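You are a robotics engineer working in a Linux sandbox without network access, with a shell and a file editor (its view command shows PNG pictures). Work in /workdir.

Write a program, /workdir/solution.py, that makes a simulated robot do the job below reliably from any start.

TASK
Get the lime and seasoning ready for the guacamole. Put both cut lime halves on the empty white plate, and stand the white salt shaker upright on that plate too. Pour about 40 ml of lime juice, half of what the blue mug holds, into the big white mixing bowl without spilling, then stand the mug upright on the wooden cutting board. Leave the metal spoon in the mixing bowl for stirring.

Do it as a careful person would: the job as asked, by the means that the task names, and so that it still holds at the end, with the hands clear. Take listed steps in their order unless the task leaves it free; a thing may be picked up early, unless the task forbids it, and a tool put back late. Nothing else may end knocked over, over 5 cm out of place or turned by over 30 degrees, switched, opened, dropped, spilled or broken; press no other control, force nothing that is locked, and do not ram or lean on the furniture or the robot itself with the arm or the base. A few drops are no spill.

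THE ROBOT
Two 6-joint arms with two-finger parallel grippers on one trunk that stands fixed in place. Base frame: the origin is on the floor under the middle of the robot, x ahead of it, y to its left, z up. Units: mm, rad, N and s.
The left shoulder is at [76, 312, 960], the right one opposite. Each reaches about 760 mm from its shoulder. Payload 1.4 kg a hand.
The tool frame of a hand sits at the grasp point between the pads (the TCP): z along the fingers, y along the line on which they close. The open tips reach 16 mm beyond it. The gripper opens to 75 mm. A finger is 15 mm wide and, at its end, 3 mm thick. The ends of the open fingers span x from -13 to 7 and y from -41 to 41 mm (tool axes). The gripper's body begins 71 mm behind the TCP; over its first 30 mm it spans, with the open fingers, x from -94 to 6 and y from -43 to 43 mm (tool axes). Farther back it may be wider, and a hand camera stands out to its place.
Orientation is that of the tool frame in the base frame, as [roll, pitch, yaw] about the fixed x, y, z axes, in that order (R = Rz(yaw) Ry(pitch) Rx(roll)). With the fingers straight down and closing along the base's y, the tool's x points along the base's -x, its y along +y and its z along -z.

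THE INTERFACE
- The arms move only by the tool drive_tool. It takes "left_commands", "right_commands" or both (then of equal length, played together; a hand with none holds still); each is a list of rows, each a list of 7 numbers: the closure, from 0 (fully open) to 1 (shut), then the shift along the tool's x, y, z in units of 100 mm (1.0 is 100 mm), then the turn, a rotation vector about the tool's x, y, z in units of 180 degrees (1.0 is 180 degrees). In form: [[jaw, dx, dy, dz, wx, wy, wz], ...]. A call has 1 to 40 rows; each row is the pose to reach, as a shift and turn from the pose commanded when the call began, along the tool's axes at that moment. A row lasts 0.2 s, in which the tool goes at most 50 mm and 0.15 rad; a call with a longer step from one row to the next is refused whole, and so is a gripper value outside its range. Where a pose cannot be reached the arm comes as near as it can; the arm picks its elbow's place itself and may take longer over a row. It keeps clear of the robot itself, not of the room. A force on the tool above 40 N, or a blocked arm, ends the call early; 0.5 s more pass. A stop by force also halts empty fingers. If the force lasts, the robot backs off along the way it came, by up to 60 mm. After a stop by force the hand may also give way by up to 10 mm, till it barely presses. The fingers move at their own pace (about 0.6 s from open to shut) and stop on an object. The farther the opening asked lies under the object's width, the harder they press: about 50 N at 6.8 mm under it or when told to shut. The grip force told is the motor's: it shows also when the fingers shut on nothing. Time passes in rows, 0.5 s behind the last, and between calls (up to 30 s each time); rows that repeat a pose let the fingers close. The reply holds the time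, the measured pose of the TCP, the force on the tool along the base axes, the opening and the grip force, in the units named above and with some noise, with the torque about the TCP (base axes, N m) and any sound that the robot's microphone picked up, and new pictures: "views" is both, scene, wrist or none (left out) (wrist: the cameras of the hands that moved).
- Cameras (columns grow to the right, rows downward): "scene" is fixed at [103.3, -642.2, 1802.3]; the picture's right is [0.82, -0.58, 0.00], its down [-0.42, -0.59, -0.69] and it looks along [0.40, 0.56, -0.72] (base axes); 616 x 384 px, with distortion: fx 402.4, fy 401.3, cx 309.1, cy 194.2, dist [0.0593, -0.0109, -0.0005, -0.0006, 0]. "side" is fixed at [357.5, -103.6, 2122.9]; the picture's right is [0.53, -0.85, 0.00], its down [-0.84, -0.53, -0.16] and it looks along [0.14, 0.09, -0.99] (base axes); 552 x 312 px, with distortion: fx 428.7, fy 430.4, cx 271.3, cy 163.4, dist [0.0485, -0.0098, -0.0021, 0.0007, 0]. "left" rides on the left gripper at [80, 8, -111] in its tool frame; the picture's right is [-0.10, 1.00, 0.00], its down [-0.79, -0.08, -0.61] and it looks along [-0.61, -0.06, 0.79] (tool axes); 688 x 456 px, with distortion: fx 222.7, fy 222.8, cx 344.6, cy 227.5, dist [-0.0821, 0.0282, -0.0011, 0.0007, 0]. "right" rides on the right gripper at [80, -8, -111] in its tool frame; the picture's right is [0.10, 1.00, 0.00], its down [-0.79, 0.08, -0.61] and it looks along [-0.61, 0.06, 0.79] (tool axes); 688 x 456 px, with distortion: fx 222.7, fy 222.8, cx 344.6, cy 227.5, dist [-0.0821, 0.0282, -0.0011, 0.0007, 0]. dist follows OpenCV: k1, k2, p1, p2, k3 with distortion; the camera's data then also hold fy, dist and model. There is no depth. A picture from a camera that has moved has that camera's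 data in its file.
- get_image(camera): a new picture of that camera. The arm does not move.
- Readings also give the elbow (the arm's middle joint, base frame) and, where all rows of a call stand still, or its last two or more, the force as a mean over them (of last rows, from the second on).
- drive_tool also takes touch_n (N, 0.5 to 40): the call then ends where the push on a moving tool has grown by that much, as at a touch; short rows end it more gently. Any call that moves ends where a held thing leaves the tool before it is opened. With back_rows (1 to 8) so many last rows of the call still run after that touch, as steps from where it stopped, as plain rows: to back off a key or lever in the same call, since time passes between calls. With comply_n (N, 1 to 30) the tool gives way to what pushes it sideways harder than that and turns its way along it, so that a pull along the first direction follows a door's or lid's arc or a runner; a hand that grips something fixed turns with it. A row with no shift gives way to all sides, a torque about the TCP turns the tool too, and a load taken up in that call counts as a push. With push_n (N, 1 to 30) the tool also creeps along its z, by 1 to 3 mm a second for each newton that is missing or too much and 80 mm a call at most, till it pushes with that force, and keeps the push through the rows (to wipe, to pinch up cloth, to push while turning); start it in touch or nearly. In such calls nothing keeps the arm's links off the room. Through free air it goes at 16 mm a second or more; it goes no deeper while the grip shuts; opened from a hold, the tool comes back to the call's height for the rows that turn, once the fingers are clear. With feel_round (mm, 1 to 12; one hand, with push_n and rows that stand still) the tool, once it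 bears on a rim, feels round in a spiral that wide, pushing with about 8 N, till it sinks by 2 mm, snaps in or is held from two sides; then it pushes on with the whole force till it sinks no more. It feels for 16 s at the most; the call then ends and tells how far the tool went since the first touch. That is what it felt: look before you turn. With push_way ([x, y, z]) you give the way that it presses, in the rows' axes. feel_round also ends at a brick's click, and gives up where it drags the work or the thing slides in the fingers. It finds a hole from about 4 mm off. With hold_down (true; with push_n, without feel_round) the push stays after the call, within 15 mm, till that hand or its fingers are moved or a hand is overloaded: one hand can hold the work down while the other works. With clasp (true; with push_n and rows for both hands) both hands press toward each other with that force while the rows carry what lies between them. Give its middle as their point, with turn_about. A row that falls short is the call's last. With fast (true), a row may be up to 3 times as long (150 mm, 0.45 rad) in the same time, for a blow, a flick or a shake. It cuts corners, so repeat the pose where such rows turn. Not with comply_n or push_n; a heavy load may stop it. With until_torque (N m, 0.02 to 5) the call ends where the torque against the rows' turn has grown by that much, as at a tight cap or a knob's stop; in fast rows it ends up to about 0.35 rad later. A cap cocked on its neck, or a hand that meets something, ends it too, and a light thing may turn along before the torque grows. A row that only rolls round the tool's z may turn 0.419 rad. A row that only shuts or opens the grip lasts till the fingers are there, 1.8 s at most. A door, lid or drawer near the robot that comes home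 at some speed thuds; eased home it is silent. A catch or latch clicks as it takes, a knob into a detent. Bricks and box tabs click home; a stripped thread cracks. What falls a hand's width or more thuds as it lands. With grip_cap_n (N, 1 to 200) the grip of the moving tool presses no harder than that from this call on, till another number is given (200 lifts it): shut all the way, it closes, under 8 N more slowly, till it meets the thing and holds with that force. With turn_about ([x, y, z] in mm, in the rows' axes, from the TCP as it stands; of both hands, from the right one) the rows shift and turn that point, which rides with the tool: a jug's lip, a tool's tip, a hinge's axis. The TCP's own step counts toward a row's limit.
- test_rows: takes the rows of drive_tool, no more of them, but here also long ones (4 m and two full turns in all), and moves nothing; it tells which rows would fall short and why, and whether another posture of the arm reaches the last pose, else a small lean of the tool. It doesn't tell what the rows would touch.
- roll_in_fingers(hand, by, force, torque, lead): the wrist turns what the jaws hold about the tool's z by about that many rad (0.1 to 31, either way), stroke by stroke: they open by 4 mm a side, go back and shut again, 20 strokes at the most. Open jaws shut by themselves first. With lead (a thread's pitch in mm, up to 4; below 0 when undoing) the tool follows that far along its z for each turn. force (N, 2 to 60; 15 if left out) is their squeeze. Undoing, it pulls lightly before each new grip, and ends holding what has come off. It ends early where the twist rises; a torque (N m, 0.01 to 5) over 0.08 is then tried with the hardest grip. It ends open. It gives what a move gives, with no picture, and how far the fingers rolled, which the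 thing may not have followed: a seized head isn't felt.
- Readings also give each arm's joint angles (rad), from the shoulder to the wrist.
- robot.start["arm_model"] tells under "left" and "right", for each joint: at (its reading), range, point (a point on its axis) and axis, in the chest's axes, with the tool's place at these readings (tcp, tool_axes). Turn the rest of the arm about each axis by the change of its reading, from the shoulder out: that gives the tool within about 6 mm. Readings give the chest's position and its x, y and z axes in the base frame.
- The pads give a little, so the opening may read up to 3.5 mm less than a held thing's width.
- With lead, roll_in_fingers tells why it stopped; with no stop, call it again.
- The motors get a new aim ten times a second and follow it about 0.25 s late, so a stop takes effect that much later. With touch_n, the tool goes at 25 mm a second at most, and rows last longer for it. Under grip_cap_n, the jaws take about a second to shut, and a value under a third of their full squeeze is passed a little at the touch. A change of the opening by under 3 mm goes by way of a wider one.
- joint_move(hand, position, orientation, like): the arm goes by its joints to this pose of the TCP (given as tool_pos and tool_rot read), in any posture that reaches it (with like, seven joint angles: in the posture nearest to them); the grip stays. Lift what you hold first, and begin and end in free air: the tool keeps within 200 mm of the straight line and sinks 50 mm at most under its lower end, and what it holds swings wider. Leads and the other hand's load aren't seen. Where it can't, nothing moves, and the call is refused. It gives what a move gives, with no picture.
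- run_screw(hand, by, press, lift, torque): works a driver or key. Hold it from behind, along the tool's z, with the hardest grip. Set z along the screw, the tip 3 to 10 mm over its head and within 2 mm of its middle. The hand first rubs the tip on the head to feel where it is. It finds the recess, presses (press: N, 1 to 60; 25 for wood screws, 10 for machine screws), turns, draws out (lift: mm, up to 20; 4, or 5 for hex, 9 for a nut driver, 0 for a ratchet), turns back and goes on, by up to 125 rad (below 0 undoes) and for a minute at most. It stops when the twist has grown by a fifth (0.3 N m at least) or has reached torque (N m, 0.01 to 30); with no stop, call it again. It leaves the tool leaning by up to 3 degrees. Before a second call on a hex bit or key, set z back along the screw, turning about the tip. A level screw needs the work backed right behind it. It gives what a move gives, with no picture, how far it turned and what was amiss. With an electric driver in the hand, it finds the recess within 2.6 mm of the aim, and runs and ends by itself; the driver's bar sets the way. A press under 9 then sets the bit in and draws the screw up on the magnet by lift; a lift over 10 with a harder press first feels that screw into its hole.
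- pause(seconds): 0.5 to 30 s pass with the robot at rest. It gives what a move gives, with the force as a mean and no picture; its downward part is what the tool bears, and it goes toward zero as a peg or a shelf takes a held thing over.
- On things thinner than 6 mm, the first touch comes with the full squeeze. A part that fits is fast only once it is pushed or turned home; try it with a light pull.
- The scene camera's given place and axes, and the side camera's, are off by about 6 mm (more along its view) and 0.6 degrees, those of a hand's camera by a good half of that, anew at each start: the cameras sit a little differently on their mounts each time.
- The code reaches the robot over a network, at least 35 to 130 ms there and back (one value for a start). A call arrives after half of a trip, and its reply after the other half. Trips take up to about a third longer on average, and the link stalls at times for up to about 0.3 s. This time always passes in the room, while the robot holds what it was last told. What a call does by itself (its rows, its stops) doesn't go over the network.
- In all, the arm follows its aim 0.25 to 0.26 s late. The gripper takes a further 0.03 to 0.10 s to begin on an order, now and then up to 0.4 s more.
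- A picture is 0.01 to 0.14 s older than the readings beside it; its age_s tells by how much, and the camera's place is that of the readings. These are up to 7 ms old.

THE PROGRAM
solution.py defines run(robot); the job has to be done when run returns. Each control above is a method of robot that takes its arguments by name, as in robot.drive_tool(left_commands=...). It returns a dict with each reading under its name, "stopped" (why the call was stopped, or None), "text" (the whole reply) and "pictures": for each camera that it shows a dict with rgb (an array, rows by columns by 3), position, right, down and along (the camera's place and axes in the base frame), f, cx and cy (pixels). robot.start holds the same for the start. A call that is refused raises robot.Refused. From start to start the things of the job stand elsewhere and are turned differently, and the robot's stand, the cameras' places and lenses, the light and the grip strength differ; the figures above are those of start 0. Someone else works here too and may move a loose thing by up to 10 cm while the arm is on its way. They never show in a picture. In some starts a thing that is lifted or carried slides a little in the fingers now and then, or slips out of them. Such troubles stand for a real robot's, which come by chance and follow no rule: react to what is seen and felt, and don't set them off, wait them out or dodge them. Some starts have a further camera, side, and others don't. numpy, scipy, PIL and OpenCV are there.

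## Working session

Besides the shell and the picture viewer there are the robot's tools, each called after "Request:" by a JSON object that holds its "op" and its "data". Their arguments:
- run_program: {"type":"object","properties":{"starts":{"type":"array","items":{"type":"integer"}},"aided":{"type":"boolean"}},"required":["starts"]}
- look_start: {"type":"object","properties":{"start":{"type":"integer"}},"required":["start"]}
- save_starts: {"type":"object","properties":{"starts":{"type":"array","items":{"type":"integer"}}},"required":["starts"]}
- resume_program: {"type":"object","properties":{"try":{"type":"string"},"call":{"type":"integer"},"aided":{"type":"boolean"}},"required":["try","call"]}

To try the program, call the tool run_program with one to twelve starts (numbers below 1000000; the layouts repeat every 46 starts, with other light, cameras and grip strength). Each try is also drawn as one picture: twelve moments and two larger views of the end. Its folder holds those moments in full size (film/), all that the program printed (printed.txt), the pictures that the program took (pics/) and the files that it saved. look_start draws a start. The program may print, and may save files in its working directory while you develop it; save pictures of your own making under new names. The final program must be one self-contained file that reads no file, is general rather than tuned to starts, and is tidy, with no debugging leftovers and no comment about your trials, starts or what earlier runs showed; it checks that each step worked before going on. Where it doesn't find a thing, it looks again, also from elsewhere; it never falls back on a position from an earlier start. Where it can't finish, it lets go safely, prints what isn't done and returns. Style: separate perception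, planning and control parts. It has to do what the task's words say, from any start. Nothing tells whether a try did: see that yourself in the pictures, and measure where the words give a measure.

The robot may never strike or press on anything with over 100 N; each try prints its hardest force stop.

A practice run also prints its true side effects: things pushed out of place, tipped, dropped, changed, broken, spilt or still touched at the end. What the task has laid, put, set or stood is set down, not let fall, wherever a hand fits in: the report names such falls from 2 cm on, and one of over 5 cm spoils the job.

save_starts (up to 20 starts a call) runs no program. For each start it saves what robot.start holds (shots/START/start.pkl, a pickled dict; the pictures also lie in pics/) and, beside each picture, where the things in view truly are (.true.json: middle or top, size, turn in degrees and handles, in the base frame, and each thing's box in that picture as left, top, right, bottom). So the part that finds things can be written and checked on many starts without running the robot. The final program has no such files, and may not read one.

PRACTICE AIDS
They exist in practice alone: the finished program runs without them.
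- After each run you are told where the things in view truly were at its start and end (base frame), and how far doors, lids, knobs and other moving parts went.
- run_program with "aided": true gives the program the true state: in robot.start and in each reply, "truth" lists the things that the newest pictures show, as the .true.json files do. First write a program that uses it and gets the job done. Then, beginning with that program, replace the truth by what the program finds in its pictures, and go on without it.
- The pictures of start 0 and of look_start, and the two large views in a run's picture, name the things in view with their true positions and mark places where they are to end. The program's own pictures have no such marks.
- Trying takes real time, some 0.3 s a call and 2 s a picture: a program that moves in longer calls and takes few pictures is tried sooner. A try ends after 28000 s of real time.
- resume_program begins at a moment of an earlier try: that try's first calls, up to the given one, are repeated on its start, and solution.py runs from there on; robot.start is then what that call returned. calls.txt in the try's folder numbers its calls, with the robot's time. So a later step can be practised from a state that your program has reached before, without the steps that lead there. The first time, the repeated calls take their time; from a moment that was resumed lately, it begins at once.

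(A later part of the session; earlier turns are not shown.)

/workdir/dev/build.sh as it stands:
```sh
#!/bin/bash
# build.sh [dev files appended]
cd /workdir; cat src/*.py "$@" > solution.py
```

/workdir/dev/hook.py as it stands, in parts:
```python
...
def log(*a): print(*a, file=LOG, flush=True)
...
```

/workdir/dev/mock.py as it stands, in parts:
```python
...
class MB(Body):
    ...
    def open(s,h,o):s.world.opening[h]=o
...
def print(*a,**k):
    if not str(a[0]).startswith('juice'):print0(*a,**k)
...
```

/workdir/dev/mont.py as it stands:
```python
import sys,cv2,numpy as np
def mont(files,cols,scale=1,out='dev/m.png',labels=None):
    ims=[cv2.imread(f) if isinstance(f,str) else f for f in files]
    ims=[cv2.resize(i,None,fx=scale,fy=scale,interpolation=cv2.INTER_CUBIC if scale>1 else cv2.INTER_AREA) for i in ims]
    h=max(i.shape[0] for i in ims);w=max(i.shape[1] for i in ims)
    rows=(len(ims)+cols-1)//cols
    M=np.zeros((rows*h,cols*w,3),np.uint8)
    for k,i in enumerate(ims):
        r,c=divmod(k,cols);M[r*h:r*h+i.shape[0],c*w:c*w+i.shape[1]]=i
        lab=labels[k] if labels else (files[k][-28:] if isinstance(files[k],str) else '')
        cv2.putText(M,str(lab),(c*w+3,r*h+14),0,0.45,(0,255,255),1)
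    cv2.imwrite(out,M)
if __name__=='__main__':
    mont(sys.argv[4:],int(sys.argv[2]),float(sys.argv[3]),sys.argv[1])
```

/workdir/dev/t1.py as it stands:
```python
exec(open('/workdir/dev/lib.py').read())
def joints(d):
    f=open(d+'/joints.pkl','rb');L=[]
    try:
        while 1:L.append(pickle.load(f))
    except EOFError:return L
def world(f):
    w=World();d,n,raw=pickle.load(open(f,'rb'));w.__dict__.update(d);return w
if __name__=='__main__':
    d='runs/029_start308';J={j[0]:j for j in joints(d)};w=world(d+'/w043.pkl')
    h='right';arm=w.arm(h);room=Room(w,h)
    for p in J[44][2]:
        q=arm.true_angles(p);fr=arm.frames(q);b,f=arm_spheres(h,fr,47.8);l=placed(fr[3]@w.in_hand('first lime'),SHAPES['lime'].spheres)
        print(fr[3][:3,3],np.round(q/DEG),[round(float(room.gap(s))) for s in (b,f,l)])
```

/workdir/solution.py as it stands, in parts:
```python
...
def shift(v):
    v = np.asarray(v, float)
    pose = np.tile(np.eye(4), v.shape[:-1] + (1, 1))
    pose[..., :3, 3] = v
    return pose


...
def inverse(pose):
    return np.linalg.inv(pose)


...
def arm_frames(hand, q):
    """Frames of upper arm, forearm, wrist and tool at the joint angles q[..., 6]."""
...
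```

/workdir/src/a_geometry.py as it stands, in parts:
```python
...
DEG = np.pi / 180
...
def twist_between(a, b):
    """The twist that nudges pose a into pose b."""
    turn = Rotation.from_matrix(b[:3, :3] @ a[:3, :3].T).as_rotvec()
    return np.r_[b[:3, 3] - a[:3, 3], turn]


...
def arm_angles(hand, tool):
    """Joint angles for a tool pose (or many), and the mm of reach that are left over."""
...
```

```bash
cd /workdir; dev/build.sh dev/hook.py; python -c "import solution"; rm -f log.txt joints.pkl; cat > dev/ov.sh <<'E'
for d in /workdir/runs/$1_start*; do echo -n "== ${d##*start}: "; grep -E '^(PLAN|##|RECOVER)|SPOONLINE|JUICE|!!|WAIT' $d/log.txt | sed -E 's/PLAN //; s/first lime/L1/; s/second lime/L2/; s/ right/ r/; s/ left cost/ l cost/; s/ cost//; s/ \[\] \[\]//; s/ scene//; s/RECOVER cpu [0-9]+/REC/; s/ +/ /g; s/; the commanded.*//' | cut -c1-80 | tr '\n' ';' ; echo; done
E
```

```text
(no output)
```

Request:
{"op": "run_program", "data": {"starts": [281,282,283,284,285,287,354,289]}}

```text
start 281: the program ran to its end; ended at 407 s after 234 calls; force stops 0; side effects: none; picture: runs/030_start281/film.png
truly, at the start (base frame, mm): lime half middle [618.0, -184.0, 948.0], turned -180.0 degrees; side plate top [670.0, -415.0, 921.0], turned -180.0 degrees; lime half middle [554.0, -178.0, 948.0], turned -140.0 degrees; salt shaker middle [713.0, -223.0, 980.0], turned 85.0 degrees; mug middle [522.0, -30.0, 982.0], turned 180.0 degrees; mixing bowl middle [710.0, -10.0, 983.0], turned 180.0 degrees; cutting board top [624.0, -40.0, 935.0], turned 180.0 degrees; spoon middle [507.0, 128.0, 944.0], turned -55.0 degrees; red onion middle [430.0, 600.0, 948.0], turned 180.0 degrees; dishwasher start button middle [412.0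, 10.0, 825.0], slid to -0.0 (shut 0.0, open 2.0); cilantro bunch middle [429.0, 747.0, 953.0], turned 180.0 degrees; side plate middle [670.0, -415.0, 925.0], turned -180.0 degrees; dishwasher power button middle [412.0, 70.0, 825.0], slid to -0.0 (shut 0.0, open 2.0); dishwasher door middle [443.0, -178.0, 524.0], turned to -0.0 degrees (shut 0.0, open 88.0); cutlery drawer middle [517.0, 565.0, 752.0], slid to 0.0 (shut 0.0, open 360.0); cutting board middle [624.0, -40.0, 925.0], turned -179.0 degrees
truly, at the end (base frame, mm): lime half middle [683.0, -443.0, 935.0], turned 143.0 degrees; side plate top [670.0, -415.0, 921.0], turned -180.0 degrees; lime half middle [638.0, -401.0, 935.0], turned -177.0 degrees; salt shaker middle [690.0, -396.0, 967.0], turned 70.0 degrees; mug middle [508.0, -244.0, 982.0], turned -159.0 degrees; mixing bowl middle [682.0, 58.0, 983.0], turned 180.0 degrees; cutting board top [623.0, -40.0, 935.0], turned -180.0 degrees; spoon middle [605.0, 65.0, 1009.0], turned -5.0 degrees; red onion middle [430.0, 600.0, 948.0], turned 180.0 degrees
truly, parts that move: dishwasher start button slides from 0 (shut) to 2 (open) mm: -0 at the start, -0 to -0 on the way, -0 at the end; dishwasher power button slides from 0 (shut) to 2 (open) mm: -0 at the start, -0 to -0 on the way, -0 at the end; dishwasher door turns from 0 (shut) to 88 (open) degrees: -0 at the start, -0 to -0 on the way, -0 at the end; cutlery drawer slides from 0 (shut) to 360 (open) mm: 0 at the start, 0 to 0 on the way, 0 at the end; kettle switch turns from 0 (shut) to 14 (open) degrees: 0 at the start, 0 to 0 on the way, 0 at the end; kettle lid turns from 0 (shut) to 82 (open) degrees: -0 at the start, -0 to -0 on the way, -0 at the end
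Trouble: the right arm was stopped: stopped in row 7 (right hand): the arm was blocked; the commanded pose is now the measured one
Trouble: the right arm was stopped: stopped in row 8 (right hand): the arm was blocked; the commanded pose is now the measured one
Trouble: the left arm was stopped: stopped in row 8 (left hand): the held thing left the tool; the commanded pose is now the measured one
All is done.

start 282: the program ran to its end; ended at 319 s after 173 calls; force stops 0; side effects: none; picture: runs/030_start282/film.png
truly, at the start (base frame, mm): lime half middle [618.0, -184.0, 948.0], turned -180.0 degrees; side plate top [670.0, -415.0, 921.0], turned -180.0 degrees; lime half middle [554.0, -178.0, 948.0], turned -140.0 degrees; salt shaker middle [681.0, -206.0, 980.0], turned -172.0 degrees; mug middle [502.0, -19.0, 982.0], turned 140.0 degrees; mixing bowl middle [710.0, -10.0, 983.0], turned 180.0 degrees; cutting board top [624.0, -40.0, 935.0], turned 180.0 degrees; spoon middle [542.0, 185.0, 944.0], turned -9.0 degrees; red onion middle [430.0, 600.0, 948.0], turned 180.0 degrees; dishwasher start button middle [412.0, 10.0, 825.0], slid to -0.0 (shut 0.0, open 2.0); cilantro bunch middle [429.0, 747.0, 953.0], turned 180.0 degrees; side plate middle [670.0, -415.0, 925.0], turned -180.0 degrees; dishwasher power button middle [412.0, 70.0, 825.0], slid to -0.0 (shut 0.0, open 2.0); dishwasher door middle [443.0, -178.0, 524.0], turned to -0.0 degrees (shut 0.0, open 88.0); cutlery drawer middle [517.0, 565.0, 752.0], slid to 0.0 (shut 0.0, open 360.0); cutting board middle [624.0, -40.0, 925.0], turned -179.0 degrees
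truly, at the end (base frame, mm): lime half middle [693.0, -382.0, 935.0], turned 166.0 degrees; side plate top [670.0, -415.0, 921.0], turned 180.0 degrees; lime half middle [637.0, -402.0, 935.0], turned -177.0 degrees; salt shaker middle [677.0, -440.0, 967.0], turned 166.0 degrees; mug middle [516.0, -166.0, 982.0], turned 134.0 degrees; mixing bowl middle [710.0, -10.0, 983.0], turned -180.0 degrees; cutting board top [624.0, -40.0, 935.0], turned -180.0 degrees; spoon middle [665.0, 49.0, 1008.0], turned -56.0 degrees; red onion middle [430.0, 600.0, 948.0], turned 180.0 degrees
truly, parts that move: dishwasher start button slides from 0 (shut) to 2 (open) mm: -0 at the start, -0 to -0 on the way, -0 at the end; dishwasher power button slides from 0 (shut) to 2 (open) mm: -0 at the start, -0 to -0 on the way, -0 at the end; dishwasher door turns from 0 (shut) to 88 (open) degrees: -0 at the start, -0 to -0 on the way, -0 at the end; cutlery drawer slides from 0 (shut) to 360 (open) mm: 0 at the start, 0 to 0 on the way, 0 at the end; kettle switch turns from 0 (shut) to 14 (open) degrees: 0 at the start, 0 to 0 on the way, 0 at the end; tea box lid turns from 0 (shut) to 100 (open) degrees: -0 at the start, -0 to -0 on the way, -0 at the end; kettle lid turns from 0 (shut) to 82 (open) degrees: -0 at the start, -0 to -0 on the way, -0 at the end
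All is done.

start 283: the program ran to its end; ended at 413 s after 225 calls; force stops 0; side effects: none; picture: runs/030_start283/film.png
truly, at the start (base frame, mm): lime half middle [618.0, -184.0, 948.0], turned -180.0 degrees; side plate top [663.0, -428.0, 921.0], turned -88.0 degrees; lime half middle [554.0, -178.0, 948.0], turned -140.0 degrees; salt shaker middle [765.0, -167.0, 980.0], turned 5.0 degrees; mug middle [489.0, 7.0, 982.0], turned -78.0 degrees; mixing bowl middle [710.0, -10.0, 983.0], turned 180.0 degrees; cutting board top [624.0, -40.0, 935.0], turned 180.0 degrees; spoon middle [570.0, 168.0, 944.0], turned 159.0 degrees; red onion middle [430.0, 600.0, 948.0], turned 180.0 degrees; dishwasher start button middle [412.0, 10.0, 825.0], slid to -0.0 (shut 0.0, open 2.0); cilantro bunch middle [429.0, 747.0, 953.0], turned 180.0 degrees; side plate middle [663.0, -428.0, 925.0], turned -88.0 degrees; dishwasher power button middle [412.0, 70.0, 825.0], slid to -0.0 (shut 0.0, open 2.0); dishwasher door middle [443.0, -178.0, 524.0], turned to -0.0 degrees (shut 0.0, open 88.0); cutlery drawer middle [517.0, 565.0, 752.0], slid to 0.0 (shut 0.0, open 360.0); cutting board middle [624.0, -40.0, 925.0], turned -179.0 degrees
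truly, at the end (base frame, mm): lime half middle [676.0, -458.0, 935.0], turned 150.0 degrees; side plate top [663.0, -428.0, 921.0], turned -88.0 degrees; lime half middle [633.0, -415.0, 935.0], turned -177.0 degrees; salt shaker middle [683.0, -406.0, 967.0], turned -43.0 degrees; mug middle [510.0, -237.0, 982.0], turned -172.0 degrees; mixing bowl middle [710.0, -10.0, 983.0], turned -180.0 degrees; cutting board top [624.0, -40.0, 935.0], turned -180.0 degrees; spoon middle [652.0, -59.0, 1008.0], turned 46.0 degrees; red onion middle [430.0, 600.0, 948.0], turned 180.0 degrees
truly, parts that move: dishwasher start button slides from 0 (shut) to 2 (open) mm: -0 at the start, -0 to -0 on the way, -0 at the end; dishwasher power button slides from 0 (shut) to 2 (open) mm: -0 at the start, -0 to -0 on the way, -0 at the end; dishwasher door turns from 0 (shut) to 88 (open) degrees: -0 at the start, -0 to -0 on the way, -0 at the end; cutlery drawer slides from 0 (shut) to 360 (open) mm: 0 at the start, 0 to 0 on the way, 0 at the end; kettle switch turns from 0 (shut) to 14 (open) degrees: 0 at the start, 0 to 0 on the way, 0 at the end; kettle lid turns from 0 (shut) to 82 (open) degrees: -0 at the start, -0 to -0 on the way, -0 at the end
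All is done.

start 284: the program ran to its end; ended at 339 s after 198 calls; force stops 0; side effects: none; picture: runs/030_start284/film.png
truly, at the start (base frame, mm): lime half middle [618.0, -184.0, 948.0], turned -180.0 degrees; side plate top [585.0, -456.0, 921.0], turned -70.0 degrees; lime half middle [554.0, -178.0, 948.0], turned -140.0 degrees; salt shaker middle [783.0, -206.0, 980.0], turned 88.0 degrees; mug middle [489.0, -24.0, 982.0], turned 178.0 degrees; mixing bowl middle [710.0, -10.0, 983.0], turned 180.0 degrees; cutting board top [624.0, -40.0, 935.0], turned 180.0 degrees; spoon middle [589.0, 175.0, 944.0], turned 157.0 degrees; red onion middle [430.0, 600.0, 948.0], turned 180.0 degrees; side plate middle [585.0, -456.0, 925.0], turned -70.0 degrees; dishwasher start button middle [412.0, 10.0, 825.0], slid to -0.0 (shut 0.0, open 2.0); cilantro bunch middle [429.0, 747.0, 953.0], turned 180.0 degrees; dishwasher power button middle [412.0, 70.0, 825.0], slid to -0.0 (shut 0.0, open 2.0); dishwasher door middle [443.0, -178.0, 524.0], turned to -0.0 degrees (shut 0.0, open 88.0); cutting board middle [624.0, -40.0, 925.0], turned -179.0 degrees; cutlery drawer middle [517.0, 565.0, 752.0], slid to 0.0 (shut 0.0, open 360.0)
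truly, at the end (base frame, mm): lime half middle [606.0, -434.0, 935.0], turned 173.0 degrees; side plate top [585.0, -456.0, 921.0], turned -70.0 degrees; lime half middle [551.0, -439.0, 935.0], turned -177.0 degrees; salt shaker middle [583.0, -485.0, 967.0], turned 73.0 degrees; mug middle [509.0, -239.0, 982.0], turned -166.0 degrees; mixing bowl middle [710.0, -10.0, 983.0], turned 180.0 degrees; cutting board top [624.0, -40.0, 935.0], turned 180.0 degrees; spoon middle [634.0, -26.0, 1009.0], turned 14.0 degrees; red onion middle [430.0, 600.0, 948.0], turned 180.0 degrees; side plate middle [585.0, -456.0, 925.0], turned -70.0 degrees
truly, parts that move: dishwasher start button slides from 0 (shut) to 2 (open) mm: -0 at the start, -0 to -0 on the way, -0 at the end; dishwasher power button slides from 0 (shut) to 2 (open) mm: -0 at the start, -0 to -0 on the way, -0 at the end; dishwasher door turns from 0 (shut) to 88 (open) degrees: -0 at the start, -0 to -0 on the way, -0 at the end; cutlery drawer slides from 0 (shut) to 360 (open) mm: 0 at the start, 0 to 0 on the way, 0 at the end; kettle switch turns from 0 (shut) to 14 (open) degrees: 0 at the start, 0 to 0 on the way, 0 at the end; kettle lid turns from 0 (shut) to 82 (open) degrees: -0 at the start, -0 to -0 on the way, -0 at the end; tea box lid turns from 0 (shut) to 100 (open) degrees: -0 at the start, -0 to -0 on the way, -0 at the end
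All is done.

start 285: the program ran to its end; ended at 415 s after 227 calls; force stops 0; side effects: none; picture: runs/030_start285/film.png
truly, at the start (base frame, mm): lime half middle [618.0, -134.0, 948.0], turned -180.0 degrees; side plate top [611.0, -427.0, 921.0], turned 91.0 degrees; lime half middle [554.0, -128.0, 948.0], turned -140.0 degrees; salt shaker middle [710.0, -225.0, 980.0], turned -12.0 degrees; mug middle [479.0, 39.0, 982.0], turned -7.0 degrees; mixing bowl middle [710.0, 40.0, 983.0], turned 180.0 degrees; cutting board top [624.0, 10.0, 935.0], turned 180.0 degrees; spoon middle [633.0, 237.0, 944.0], turned 10.0 degrees; red onion middle [430.0, 650.0, 948.0], turned 180.0 degrees; side plate middle [611.0, -427.0, 925.0], turned 91.0 degrees; dishwasher start button middle [412.0, 60.0, 825.0], slid to -0.0 (shut 0.0, open 2.0); cilantro bunch middle [429.0, 797.0, 953.0], turned 180.0 degrees; dishwasher door middle [443.0, -128.0, 524.0], turned to -0.0 degrees (shut 0.0, open 88.0); cutlery drawer middle [517.0, 615.0, 752.0], slid to 0.0 (shut 0.0, open 360.0); dishwasher power button middle [412.0, 120.0, 825.0], slid to -0.0 (shut 0.0, open 2.0); cutting board middle [624.0, 10.0, 925.0], turned -179.0 degrees
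truly, at the end (base frame, mm): lime half middle [640.0, -416.0, 935.0], turned 165.0 degrees; side plate top [611.0, -427.0, 921.0], turned 91.0 degrees; lime half middle [577.0, -416.0, 935.0], turned 175.0 degrees; salt shaker middle [613.0, -456.0, 967.0], turned -42.0 degrees; mug middle [517.0, -113.0, 982.0], turned 125.0 degrees; mixing bowl middle [710.0, 40.0, 983.0], turned 180.0 degrees; cutting board top [624.0, 10.0, 935.0], turned -180.0 degrees; spoon middle [665.0, 103.0, 1009.0], turned -57.0 degrees; red onion middle [430.0, 650.0, 948.0], turned 180.0 degrees; side plate middle [611.0, -427.0, 925.0], turned 91.0 degrees; dishwasher power button middle [412.0, 120.0, 825.0], slid to -0.0 (shut 0.0, open 2.0)
truly, parts that move: dishwasher start button slides from 0 (shut) to 2 (open) mm: -0 at the start, -0 to -0 on the way, -0 at the end; dishwasher door turns from 0 (shut) to 88 (open) degrees: -0 at the start, -0 to -0 on the way, -0 at the end; cutlery drawer slides from 0 (shut) to 360 (open) mm: 0 at the start, 0 to 0 on the way, 0 at the end; dishwasher power button slides from 0 (shut) to 2 (open) mm: -0 at the start, -0 to -0 on the way, -0 at the end; kettle switch turns from 0 (shut) to 14 (open) degrees: 0 at the start, 0 to 0 on the way, 0 at the end; kettle lid turns from 0 (shut) to 82 (open) degrees: -0 at the start, -0 to -0 on the way, -0 at the end; tea box lid turns from 0 (shut) to 100 (open) degrees: -0 at the start, -0 to -0 on the way, -0 at the end
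All is done.

start 287: the program ran to its end; ended at 181 s after 102 calls; force stops 0; side effects: none; picture: runs/030_start287/film.png
truly, at the start (base frame, mm): lime half middle [668.0, -134.0, 948.0], turned -180.0 degrees; side plate top [687.0, -404.0, 921.0], turned 166.0 degrees; lime half middle [604.0, -128.0, 948.0], turned -140.0 degrees; salt shaker middle [803.0, -161.0, 980.0], turned 6.0 degrees; mug middle [526.0, 36.0, 982.0], turned -71.0 degrees; mixing bowl middle [760.0, 40.0, 983.0], turned 180.0 degrees; cutting board top [674.0, 10.0, 935.0], turned 180.0 degrees; spoon middle [696.0, 240.0, 944.0], turned -177.0 degrees; dishwasher power button middle [462.0, 120.0, 825.0], slid to -0.0 (shut 0.0, open 2.0); red onion middle [480.0, 650.0, 948.0], turned 180.0 degrees; dishwasher start button middle [462.0, 60.0, 825.0], slid to -0.0 (shut 0.0, open 2.0); cutlery drawer middle [567.0, 615.0, 752.0], slid to 0.0 (shut 0.0, open 360.0); side plate middle [687.0, -404.0, 925.0], turned 166.0 degrees; dishwasher door middle [493.0, -128.0, 524.0], turned to -0.0 degrees (shut 0.0, open 88.0); fork middle [715.0, 405.0, 926.0], turned -3.0 degrees
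truly, at the end (base frame, mm): lime half middle [688.0, -361.0, 935.0], turned 167.0 degrees; side plate top [687.0, -404.0, 921.0], turned 166.0 degrees; lime half middle [646.0, -410.0, 935.0], turned -162.0 degrees; salt shaker middle [811.0, -165.0, 980.0], turned 21.0 degrees; mug middle [526.0, 36.0, 982.0], turned -71.0 degrees; mixing bowl middle [760.0, 40.0, 983.0], turned 180.0 degrees; cutting board top [674.0, 10.0, 935.0], turned -180.0 degrees; spoon middle [696.0, 240.0, 944.0], turned -177.0 degrees; red onion middle [480.0, 650.0, 948.0], turned 180.0 degrees
truly, parts that move: dishwasher power button slides from 0 (shut) to 2 (open) mm: -0 at the start, -0 to -0 on the way, -0 at the end; dishwasher start button slides from 0 (shut) to 2 (open) mm: -0 at the start, -0 to -0 on the way, -0 at the end; cutlery drawer slides from 0 (shut) to 360 (open) mm: 0 at the start, 0 to 0 on the way, 0 at the end; dishwasher door turns from 0 (shut) to 88 (open) degrees: -0 at the start, -0 to -0 on the way, -0 at the end
Trouble: the fingers shut to 0 mm on the salt
Trouble: the right arm was stopped: stopped in row 1 (right hand): the held thing left the tool; the commanded pose is now the measured one
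Trouble: the salt is out of reach
Trouble: the salt is out of reach
Trouble: the salt is out of reach
Giving up: too many tries have failed
Not done: the salt on the plate; half of the juice in the bowl; the mug on the board; the spoon in the bowl

start 354: the program ran to its end; ended at 415 s after 238 calls; force stops 0; side effects: none; picture: runs/030_start354/film.png
truly, at the start (base frame, mm): lime half middle [668.0, -134.0, 948.0], turned -180.0 degrees; side plate top [692.0, -383.0, 921.0], turned -12.0 degrees; lime half middle [604.0, -128.0, 948.0], turned -140.0 degrees; salt shaker middle [669.0, -211.0, 980.0], turned -102.0 degrees; mug middle [583.0, 46.0, 982.0], turned -106.0 degrees; mixing bowl middle [760.0, 40.0, 983.0], turned 180.0 degrees; cutting board top [674.0, 10.0, 935.0], turned 180.0 degrees; spoon middle [671.0, 212.0, 944.0], turned 168.0 degrees; dishwasher power button middle [462.0, 120.0, 825.0], slid to -0.0 (shut 0.0, open 2.0); red onion middle [480.0, 650.0, 948.0], turned 180.0 degrees; dishwasher start button middle [462.0, 60.0, 825.0], slid to -0.0 (shut 0.0, open 2.0); cutlery drawer middle [567.0, 615.0, 752.0], slid to 0.0 (shut 0.0, open 360.0); side plate middle [692.0, -383.0, 925.0], turned -12.0 degrees; dishwasher door middle [493.0, -128.0, 524.0], turned to -0.0 degrees (shut 0.0, open 88.0); fork middle [715.0, 405.0, 926.0], turned -3.0 degrees
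truly, at the end (base frame, mm): lime half middle [691.0, -341.0, 935.0], turned -165.0 degrees; side plate top [692.0, -383.0, 921.0], turned -12.0 degrees; lime half middle [649.0, -384.0, 935.0], turned -161.0 degrees; salt shaker middle [713.0, -393.0, 967.0], turned -124.0 degrees; mug middle [555.0, -190.0, 982.0], turned -169.0 degrees; mixing bowl middle [723.0, -16.0, 983.0], turned -177.0 degrees; cutting board top [673.0, 10.0, 935.0], turned 180.0 degrees; spoon middle [664.0, -68.0, 1008.0], turned 61.0 degrees; red onion middle [480.0, 650.0, 948.0], turned 180.0 degrees
truly, parts that move: dishwasher power button slides from 0 (shut) to 2 (open) mm: -0 at the start, -0 to -0 on the way, -0 at the end; dishwasher start button slides from 0 (shut) to 2 (open) mm: -0 at the start, -0 to -0 on the way, -0 at the end; cutlery drawer slides from 0 (shut) to 360 (open) mm: 0 at the start, 0 to 0 on the way, 0 at the end; dishwasher door turns from 0 (shut) to 88 (open) degrees: -0 at the start, -0 to -0 on the way, -0 at the end; kettle switch turns from 0 (shut) to 14 (open) degrees: 0 at the start, 0 to 0 on the way, 0 at the end; kettle lid turns from 0 (shut) to 82 (open) degrees: -0 at the start, -0 to -0 on the way, -0 at the end; tea box lid turns from 0 (shut) to 100 (open) degrees: -0 at the start, -0 to -0 on the way, -0 at the end
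All is done.

start 289: the program ran to its end; ended at 410 s after 233 calls; force stops 0; side effects: none; picture: runs/030_start289/film.png
truly, at the start (base frame, mm): lime half middle [618.0, -184.0, 948.0], turned -180.0 degrees; side plate top [670.0, -415.0, 921.0], turned -180.0 degrees; lime half middle [554.0, -178.0, 948.0], turned -140.0 degrees; salt shaker middle [728.0, -250.0, 980.0], turned -174.0 degrees; mug middle [536.0, 21.0, 982.0], turned 102.0 degrees; mixing bowl middle [710.0, -10.0, 983.0], turned 180.0 degrees; cutting board top [624.0, -40.0, 935.0], turned 180.0 degrees; spoon middle [607.0, 168.0, 944.0], turned -170.0 degrees; dishwasher start button middle [412.0, 10.0, 825.0], slid to -0.0 (shut 0.0, open 2.0); cilantro bunch middle [429.0, 747.0, 953.0], turned 180.0 degrees; side plate middle [670.0, -415.0, 925.0], turned -180.0 degrees; dishwasher power button middle [412.0, 70.0, 825.0], slid to -0.0 (shut 0.0, open 2.0); dishwasher door middle [443.0, -178.0, 524.0], turned to -0.0 degrees (shut 0.0, open 88.0); cutlery drawer middle [517.0, 565.0, 752.0], slid to 0.0 (shut 0.0, open 360.0); cutting board middle [624.0, -40.0, 925.0], turned -179.0 degrees
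truly, at the end (base frame, mm): lime half middle [681.0, -445.0, 935.0], turned 152.0 degrees; side plate top [670.0, -415.0, 921.0], turned -180.0 degrees; lime half middle [639.0, -401.0, 935.0], turned -178.0 degrees; salt shaker middle [689.0, -397.0, 967.0], turned 170.0 degrees; mug middle [512.0, -168.0, 982.0], turned 132.0 degrees; mixing bowl middle [710.0, -10.0, 983.0], turned -180.0 degrees; cutting board top [624.0, -40.0, 935.0], turned -180.0 degrees; spoon middle [651.0, -65.0, 1009.0], turned 60.0 degrees; red onion middle [430.0, 600.0, 948.0], turned 180.0 degrees
truly, parts that move: dishwasher start button slides from 0 (shut) to 2 (open) mm: -0 at the start, -0 to -0 on the way, -0 at the end; dishwasher power button slides from 0 (shut) to 2 (open) mm: -0 at the start, -0 to -0 on the way, -0 at the end; dishwasher door turns from 0 (shut) to 88 (open) degrees: -0 at the start, -0 to -0 on the way, -0 at the end; cutlery drawer slides from 0 (shut) to 360 (open) mm: 0 at the start, 0 to 0 on the way, 0 at the end; kettle switch turns from 0 (shut) to 14 (open) degrees: 0 at the start, 0 to 0 on the way, 0 at the end; kettle lid turns from 0 (shut) to 82 (open) degrees: -0 at the start, -0 to -0 on the way, -0 at the end; tea box lid turns from 0 (shut) to 100 (open) degrees: -0 at the start, -0 to -0 on the way, -0 at the end
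Trouble: the right arm was stopped: stopped in row 6 (right hand): the held thing left the tool; the commanded pose is now the measured one
All is done.
```

```bash
cd /workdir; bash dev/ov.sh 030; grep -n -B14 -A3 'was blocked' runs/030_start281/log.txt | grep -v -E 'settled' | sed -E 's/dtool \[[^]]*\] \[[^]]*\]//; s/(boa|pla):[0-9.\/]* ?//g; s/ +/ /g' | cut -c1-140 | head -50
```

```text
== 281: L1 r 0.55 ;L2 r 1.45 ;salt r 0.55 ;mug r 1.08 ; !! stopped in row 7 (right hand): the arm was blocked;## Trouble: the r arm was stopped: stopped in row 7 (right hand): the arm was bl;REC;mug r 1.13 ; JUICE 74 fit 0.69; WAIT tilt 75.72; JUICE 88 fit 0.43; !! stopped in row 8 (right hand): the arm was blocked;## Trouble: the r arm was stopped: stopped in row 8 (right hand): the arm was bl;REC;spoon l 0.72 ; !! stopped in row 8 (left hand): the held thing left the tool;## Trouble: the left arm was stopped: stopped in row 8 (left hand): the held thi;REC;spoon l 0.73 ; SPOONLINE 0.35;## All is done.;
== 282: L1 r 0.55 ;L2 r 1.51 ;salt r 0.24 ;mug l 1.40 ; JUICE 90 fit 0.77; WAIT tilt 75.81; JUICE 48 fit 0.61;spoon l 0.86 ; SPOONLINE 0.59;## All is done.;
== 283: L1 r 0.55 ;L2 r 1.64 ;salt r 1.48 ;mug l 1.05 stop;mug r 1.05 ; JUICE 84 fit 0.73; WAIT tilt 75.79; JUICE 60 fit 0.54;spoon l 1.14 stop;spoon r 0.87 ; SPOONLINE 0.50;## All is done.;
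== 284: L1 r 0.54 ;L2 r 1.14 ;salt r 0.99 ;mug r 0.97 ; JUICE 74 fit 0.77; WAIT tilt 75.98; JUICE 49 fit 0.67;spoon l 1.14 stop;spoon r 0.79 ; SPOONLINE 0.49;## All is done.;
== 285: L2 r 0.54 ;L1 r 1.23 ;salt r 0.56 ;mug l 1.71 stop;mug l 1.03 stop;mug l 1.02 ; JUICE 68 fit 0.83; WAIT tilt 75.64; JUICE 38 fit 0.83;spoon l 0.70 ; SPOONLINE 0.42;## All is done.;
== 287: L1 r 0.56 ;L2 r 1.93 ;salt r 3.70 stop;## Trouble: the fingers shut to 0 mm on the salt;REC;salt r 3.73 stop; !! stopped in row 1 (right hand): the held thing left the tool;## Trouble: the r arm was stopped: stopped in row 1 (right hand): the held thing;REC;## Trouble: the salt is out of reach;REC;## Trouble: the salt is out of reach;REC;## Trouble: the salt is out of reach;## Giving up: too many tries have failed;## Not done: the salt on the plate; half of the juice in the bowl; the mug on th;
== 289: L2 r 0.55 ;L1 r 1.54 ;salt r 0.59 ;mug l 1.37 ; JUICE 76 fit 0.93; WAIT tilt 75.92; JUICE 37 fit 0.86;spoon l 1.28 stop;spoon r 0.86 ; !! stopped in row 6 (right hand): the held thing left the tool;## Trouble: the r arm was stopped: stopped in row 6 (right hand): the held thing;REC;spoon r 1.57 ; SPOONLINE 0.27;## All is done.;
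== 354: L1 r 0.57 ;L2 r 2.75 ;salt r 0.40 ;mug l 2.42 stop;mug r 1.41 ; JUICE 78 fit 0.07; WAIT tilt 75.94; JUICE 64 fit 0.26;spoon l 4.16 stop;spoon r 1.14 ; SPOONLINE 0.43;## All is done.;
190- held mug foot [524.9 -31.2 996.6] tilt 2.1 moved [-2. 1.1 -0.4] [ 0. 1.3 -0.4]
191- see 102 right bow:0.61/0.86 mug:0.36/0.96 fir:0.80/0.94 sec:0.33/1.00 sal:0.64/0.74 spo:0.91/0.56
192- held mug foot [523.3 -31. 997.2] tilt 3.8 moved [-1.5 1.4 -2.2] [-0.2 3. -0.2]
193- see 103 scene bow:0.90/0.89 mug:0.54/0.88 fir:0.90/1.00 sec:0.75/1.00 sal:0.20/0.80
194- held mug foot [524.4 -31.2 996.8] tilt 3.8 moved [-1.8 1.3 -1.2] [-0.9 3. -0.8]
195- call 104 t=174.2 r rows 10 at [ 468.5 -31.2 1141.3] p57 lead [ 7.8 1.3 35. ] F [-5.4, -5.9, -11.1] w 12.3 g 52.5 
196- call 105 t=178.2 r rows 17 at [ 591.4 71.1 1138.6] p75 lead [ 0.2 0.8 41.9] F [-9.2, -4.8, -7.9] w 12.3 g 51.4 
197- call 106 t=180.2 r rows 7 at [ 592.5 72.7 1101.9] p65 lead [ 1. 3.8 45.1] F [1.8, 0.5, -2.2] w 12.3 g 52.3 
199- see 107 right bow:0.87/0.81 mug:0.38/0.85
200- held mug foot [ 634.8 125. 1063.5] tilt 48.5 moved [-0.4 -0.4 0.2] [-1.6 1.5 -0.6]
201- see 108 scene bow:0.67/0.88 mug:0.32/0.06 fir:0.90/1.00 sec:0.75/1.00 sal:0.20/0.80 spo:0.31/0.73
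202- held mug foot [ 634.7 124. 1063.4] tilt 48.4 moved [-0.5 -0.4 -0. ] [-1.6 1.5 -0.6]
203- call 109 t=184.5 r rows 14 at [ 596.3 70.4 1101.1] p71 lead [-2.5 0.1 49. ] F [3.3, 2.0, -3.0] w 12.3 g 51.3 
204: !! stopped in row 7 (right hand): the arm was blocked; the commanded pose is now the measured one stopped in row 7 (right hand): the ar
205:## Trouble: the right arm was stopped: stopped in row 7 (right hand): the arm was blocked; the commanded pose is now the measured one
206-RECOVER cpu 53
207- see 111 scene bow:0.61/0.93 mug:0.36/0.37 fir:0.90/1.00 sec:0.75/1.00 sal:0.20/0.60
208- held mug foot [ 626.4 123.4 1043. ] tilt 59.8 moved [-0.1 -1.1 -0.9] [-1.5 1.9 -0.8]
--
283- call 154 t=261.2 r rows 11 at [ 596.6 64.4 1102.9] p83 lead [-6.3 -3.1 48. ] F [0.9, 0.5, -3.6] w 12.7 g 51.9 
284- WAIT tilt 75.72 [] []
285- call 156 t=265.7 r rows 12 at [ 595.7 67.9 1112.3] p75 lead [-3.4 1.8 42. ] F [3.1, 0.9, -1.4] w 12.7 g 51.8 
287- see 157 right bow:0.93/0.61 mug:0.40/0.98 spo:0.05/1.00
288- held mug foot [ 633.5 131.3 1083.2] tilt 61.3 moved [ 1.1 -4.8 0.2] [ 0.6 1.1 -1.3]
289- see 158 scene bow:0.60/0.91 mug:0.45/0.42 fir:0.90/1.00 sec:0.75/1.00
290- held mug foot [ 633.6 131. 1083.1] tilt 61.2 moved [ 1. -4.9 0. ] [ 0.7 0.8 -1.4]
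291- see 159 side bow:0.81/1.00 mug:0.55/0.95 fir:0.80/0.83 sec:0.43/1.00 sal:0.24/1.00 spo:1.00/0.91
292- held mug foot [ 633. 130.6 1083.1] tilt 61.4 moved [ 1.5 -4.9 -0.5] [ 0.2 1.7 -1.5]
293- JUICE 88 fit 0.43 scene
294- call 160 t=270.8 r rows 11 at [ 596.3 71. 1110.6] p69 lead [-1.7 2.6 44.4] F [-5.9, -3.6, -4.9] w 12.7 g 52.0 
296-SET_DOWN mug cpu 68
297: !! stopped in row 8 (right hand): the arm was blocked; the commanded pose is now the measured one stopped in row 8 (right hand): the ar
298:## Trouble: the right arm was stopped: stopped in row 8 (right hand): the arm was blocked; the commanded pose is now the measured one
299-RECOVER cpu 68
300- see 162 scene bow:0.64/0.89 mug:0.44/0.48 fir:0.90/1.00 sec:0.75/1.00 spo:0.17/0.83
301- held mug foot [ 640.2 124.3 1075.7] tilt 49.8 moved [ 0.3 -4.5 0.5] [ 0.1 7.6 -1.1]
```

```bash
cd /workdir; export OMP_NUM_THREADS=1; cat > dev/t3.py <<'E'
exec(open('/workdir/dev/t1.py').read().split("if __name__")[0])
R=[]
for d in sorted(glob.glob('runs/0[123][0-9]_start*')):
    try:J=joints(d)
    except Exception:continue
    for c,h,poses,read,q,load,F in J:
        if load=='mug' and len(poses)>3:
            a=twist_between(read,poses[-1]);b=twist_between(read,poses[-3])
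            R.append((np.linalg.norm(a[:3]),np.linalg.norm(a[3:])/DEG,np.linalg.norm(b[:3]),np.linalg.norm(b[3:])/DEG,d[5:],c))
A=np.array([r[:4] for r in R]);print(len(R),np.percentile(A,[50,75,90,97,100],axis=0))
for k in (2,3):
    print('top',k)
    for r in sorted(R,key=lambda r:-r[k])[:14]:print(np.array(r[:4]),r[4:])
E
python dev/t3.py; grep -l 'was blocked' runs/0[123]*/log.txt; sed -n 204p runs/030_start281/log.txt | cut -c1-500
```

```text
820 [[32.3  6.1 36.   6.8]
 [43.4  7.5 48.7  8.5]
 [52.5  8.5 63.7 10. ]
 [58.6  9.3 72.3 10.9]
 [80.4 11.9 91.1 11.9]]
top 2
[80.4 11.9 91.1 11.9] ('014_start145', 156)
[59.4  9.1 81.2 11.7] ('029_start279', 91)
[61.5  9.7 80.1 11.4] ('030_start289', 114)
[64.8  9.7 79.7 11.8] ('029_start279', 90)
[61.2  9.3 79.3 10.9] ('018_start217', 135)
[67.7 10.7 78.2 10.7] ('012_start38', 90)
[62.5  9.7 77.2 11.8] ('030_start289', 115)
[57.8  9.5 76.3 11.1] ('030_start282', 112)
[61.2  9.3 75.8 11.4] ('022_start239', 129)
[59.7  9.1 75.4 11.4] ('018_start217', 134)
[57.3  9.2 75.3 10.8] ('022_start268', 105)
[56.9  9.2 75.1 10.8] ('018_start204', 136)
[60.2  9.3 74.9 11.3] ('022_start239', 128)
[57.6  8.9 74.8 10.5] ('029_start276', 129)
top 3
[80.4 11.9 91.1 11.9] ('014_start145', 156)
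[64.8  9.7 79.7 11.8] ('029_start279', 90)
[62.5  9.7 77.2 11.8] ('030_start289', 115)
[59.4  9.1 81.2 11.7] ('029_start279', 91)
[59.   9.3 74.6 11.4] ('030_start282', 111)
[61.2  9.3 75.8 11.4] ('022_start239', 129)
[61.5  9.7 80.1 11.4] ('030_start289', 114)
[59.7  9.1 75.4 11.4] ('018_start217', 134)
[57.5  9.2 72.4 11.3] ('019_start38', 21)
[60.2  9.3 74.9 11.3] ('022_start239', 128)
[59.8  9.2 74.7 11.3] ('018_start204', 135)
[58.   9.  73.9 11.3] ('018_start217', 139)
[54.2  9.2 69.7 11.3] ('018_start195', 173)
[53.5  8.7 72.2 11.2] ('030_start283', 131)
runs/014_start138/log.txt
runs/014_start153/log.txt
runs/030_start281/log.txt
    !! stopped in row 7 (right hand): the arm was blocked; the commanded pose is now the measured one stopped in row 7 (right hand): the arm was blocked; the commanded pose is now the measured one
```

```bash
cd /workdir; export OMP_NUM_THREADS=1; rm -f dev/m.png; d=runs/030_start281; python dev/mont.py dev/m.png 2 1 $d/v107.jpg $d/v108.jpg $d/v111.jpg $d/v162.jpg; cat > dev/t4.py <<'E'
exec(open('/workdir/dev/t1.py').read().split("if __name__")[0])
d='runs/030_start281'
for c,h,poses,read,q,load,F in joints(d):
    if 104<=c<=114 or 145<=c<=165:
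        a=twist_between(read,poses[-1]);print(c,len(poses),a[:3],round(np.linalg.norm(a[3:])/DEG,1),np.array(q)/DEG,(arm_angles(h,poses[-1])[0]-arm_angles(h,read)[0])/DEG)
E
python dev/t4.py
```

```text
104 10 [ 7.8  1.3 35. ] 6.9 [ 41.6  16.7   0.   61.8  47.9 120.6  31.3] [ 0.  -0.7 -2.6 -3.3  1.6  0. ]
105 17 [ 0.2  0.8 41.9] 7.7 [26.9 38.1  0.  51.  12.6 68.5 48.8] [-0.2 -0.9 -1.4 -5.5 -0.9  0.6]
106 7 [ 1.   3.8 45.1] 7.9 [27.3 47.5  0.  34.3 30.8 69.4 47.6] [ 0.1 -1.2 -2.1 -4.6 -0.8  0.2]
109 14 [-2.5  0.1 49. ] 7.9 [24.5 44.6  0.  46.  17.1 60.1 58.2] [-0.1 -1.9 -1.7 -4.6 -1.   0.6]
113 8 [-6.7 -1.  55.3] 9.0 [24.5 41.4  0.  48.7 14.5 61.4 59.6] [-0.2 -2.2 -1.8 -5.1 -1.6  0.6]
114 22 [11.6 -1.  31.6] 7.2 [ -0.5  -9.5   0.  104.4  29.7  72.  -11.2] [-0.5 -1.3 -1.1 -4.7 -1.1 -0.3]
146 14 [-4.3 -2.5 53.8] 8.3 [25.1 38.3  0.  59.9  3.7 64.1 61.3] [-0.3 -2.2 -1.6 -4.7 -1.2  0.9]
150 34 [-6.  -3.2 51.2] 8.0 [ 23.3  36.7   0.   72.5 -14.5  59.8  75.4] [-0.3 -2.  -1.7 -4.7 -1.3  1. ]
154 11 [-6.3 -3.1 48. ] 7.9 [ 23.1  36.7   0.   73.1 -16.8  59.2  78.1] [-0.2 -1.9 -1.3 -5.1 -1.   1. ]
156 12 [-3.4  1.8 42. ] 7.4 [24.6 38.1  0.  59.1  4.4 63.  62.7] [ 0.2 -1.7 -0.8 -5.1 -0.3  0.3]
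160 11 [-1.7  2.6 44.4] 7.4 [27.  42.3  0.  44.6 21.2 70.6 50.5] [ 0.1 -1.4 -1.8 -4.  -0.7 -0. ]
164 6 [-1.4 -1.2 52.9] 9.2 [26.8 39.3  0.  47.4 17.1 70.8 51.5] [-0.2 -1.9 -1.2 -6.2 -0.6  0.3]
165 22 [11.6  2.4 31.4] 8.5 [ -4.1 -11.3   0.  107.   26.4  65.4 -11.2] [-0.4 -1.8  0.7 -7.7 -2.   1. ]
```

View /workdir/dev/m.png

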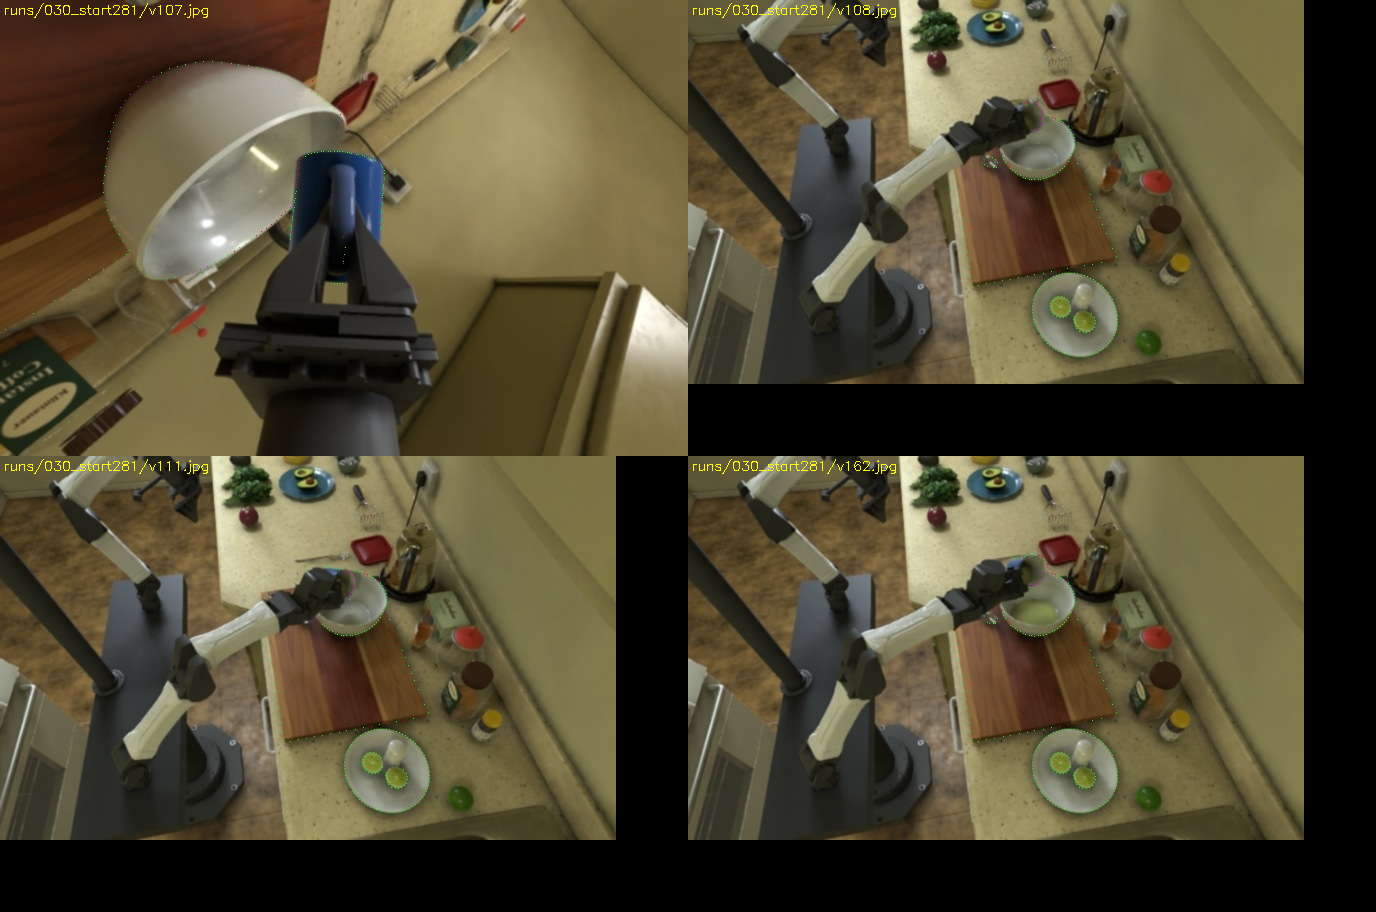

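```bash
cd /workdir; for s in 138 153; do grep -B12 -m2 'was blocked; the commanded pose is now the measured one stopped' runs/014_start$s/log.txt | grep -E 'call|!!' | sed -E 's/ +/ /g' | cut -c1-130; echo; done; sed -n 108,113p runs/030_start281/calls.txt; sed -n 159,163p runs/030_start281/calls.txt; cat dev/resume.py
```

```text
108 180.3 s get_image
109 184.5 s drive_tool
110 187.0 s drive_tool
111 187.1 s get_image
112 187.2 s get_image
113 190.8 s drive_tool
159 265.9 s get_image
160 270.8 s drive_tool
161 273.8 s drive_tool
162 273.9 s get_image
163 273.9 s get_image

class _Resumed:
    def __init__(s, r):
        s.r = r; s.Refused = r.Refused; s.start = dict(r.start); s.start['pictures'] = {}
        for c in ('scene', 'side', 'left', 'right'):
            try: s.start['pictures'][c] = r.get_image(camera=c)['pictures'][c]
            except Exception: pass
    def __getattr__(s, n): return getattr(s.r, n)
_run1 = run
def run(robot): _run1(_Resumed(robot))
```

```bash
cd /workdir; for s in 138 153; do grep -B12 -m2 'was blocked' runs/014_start$s/log.txt | grep -E 'call|!!' | sed -E 's/ +/ /g' | cut -c1-130; echo; done
cat src/a*.py > solution.py; cat >> solution.py <<'E'
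np.set_printoptions(precision=1, suppress=True, linewidth=200)
def rp(r,h='right'):
    p=shift(r[h+'_tool_pos']);p[:3,:3]=Rotation.from_euler('xyz',r[h+'_tool_rot']).as_matrix();return p
def run(robot):
    h='right';R=rp(robot.start)
    q=arm_angles(h,R)[0];aim=[arm_frames(h,q+np.array([-0.1,-1.9,-1.7,-4.6,-1.,0.6])*DEG)[3]]
    def go(dz):
        P=np.array([shift([0,0,z])@aim[0] for z in dz]);st=inverse(aim[0])@P
        rows=np.c_[np.ones(len(P)),st[:,:3,3]/100,Rotation.from_matrix(st[:,:3,:3]).as_rotvec()/np.pi]
        r=robot.drive_tool(right_commands=rows.tolist());aim[0]=P[-1]
        g=twist_between(rp(r),aim[0]);print(np.array(dz),r['t'],rp(r)[:3,3],g[:3],round(np.linalg.norm(g[3:])/DEG,1),r['right_force'],r['stopped'])
        return r['stopped']
    for dz in ([0]*10,[2,4,6,8],[0]*10,[2,4,6,8],[0]*10,[2,4,6,8],[0]*10,[2,4,6,8],[0]*10,list(range(1,21))):
        if go(dz):break
E
```

```text
 call 147 t=241.3 l rows 3 at [442. 19.8 990.8] p68 lead [ 1.8 -2.3 1. ] F [-2.5, 2.3, -0.2] w 12.7 g 50.3 {'grip_cap_n': 60}
 call 148 t=243.9 l rows 10 at [ 429.7 35.4 1044.5] p67 lead [ 6.9 -5.4 48.8] F [-1.6, -1.2, -7.0] w 12.6 g 49.7 
 call 149 t=245.6 l rows 5 at [ 432.3 31.5 1056.3] p68 lead [ 6. -6.1 52.3] F [-0.2, 0.5, -6.4] w 12.7 g 50.3 
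 call 151 t=251.7 l rows 22 at [ 651.1 -47.3 1109.9] p73 lead [ 1.6 -2.5 51.6] F [-13.9, 8.5, -9.3] w 12.6 g 50.3 
 !! stopped in row 13 (left hand): the arm was blocked; the commanded pose is now the measured one stops so far: 1 | stopped in ro

 call 171 t=298.9 l rows 6 at [ 399.9 146.2 1009.4] p55 lead [ 0.7 0.9 -4.6] F [-0.8, -0.4, 1.5] w 35.5 g 0.1 
 call 173 t=301.0 l rows 5 at [413.9 147.1 989.4] p55 lead [ 0.8 0.7 -4.2] F [-0.8, 0.6, 2.1] w 35.5 g 0.0 
 call 174 t=302.4 l rows 3 at [414.9 147.1 989.7] p55 lead [-0.1 0.7 -4.6] F [-0.2, -1.4, 1.6] w 12.7 g 51.1 {'grip_cap_n': 60}
 call 175 t=305.0 l rows 10 at [ 397.9 151. 1046.7] p54 lead [10.4 -4.7 37.8] F [1.0, 0.2, -6.3] w 12.7 g 50.9 
 call 177 t=310.6 l rows 21 at [ 628.8 321.3 1096.3] p66 lead [ 2. 1.2 61.9] F [6.4, -1.2, -1.6] w 12.6 g 51.3 
 !! stopped in row 5 (left hand): the arm was blocked; the commanded pose is now the measured one stops so far: 1 | stopped in row
```

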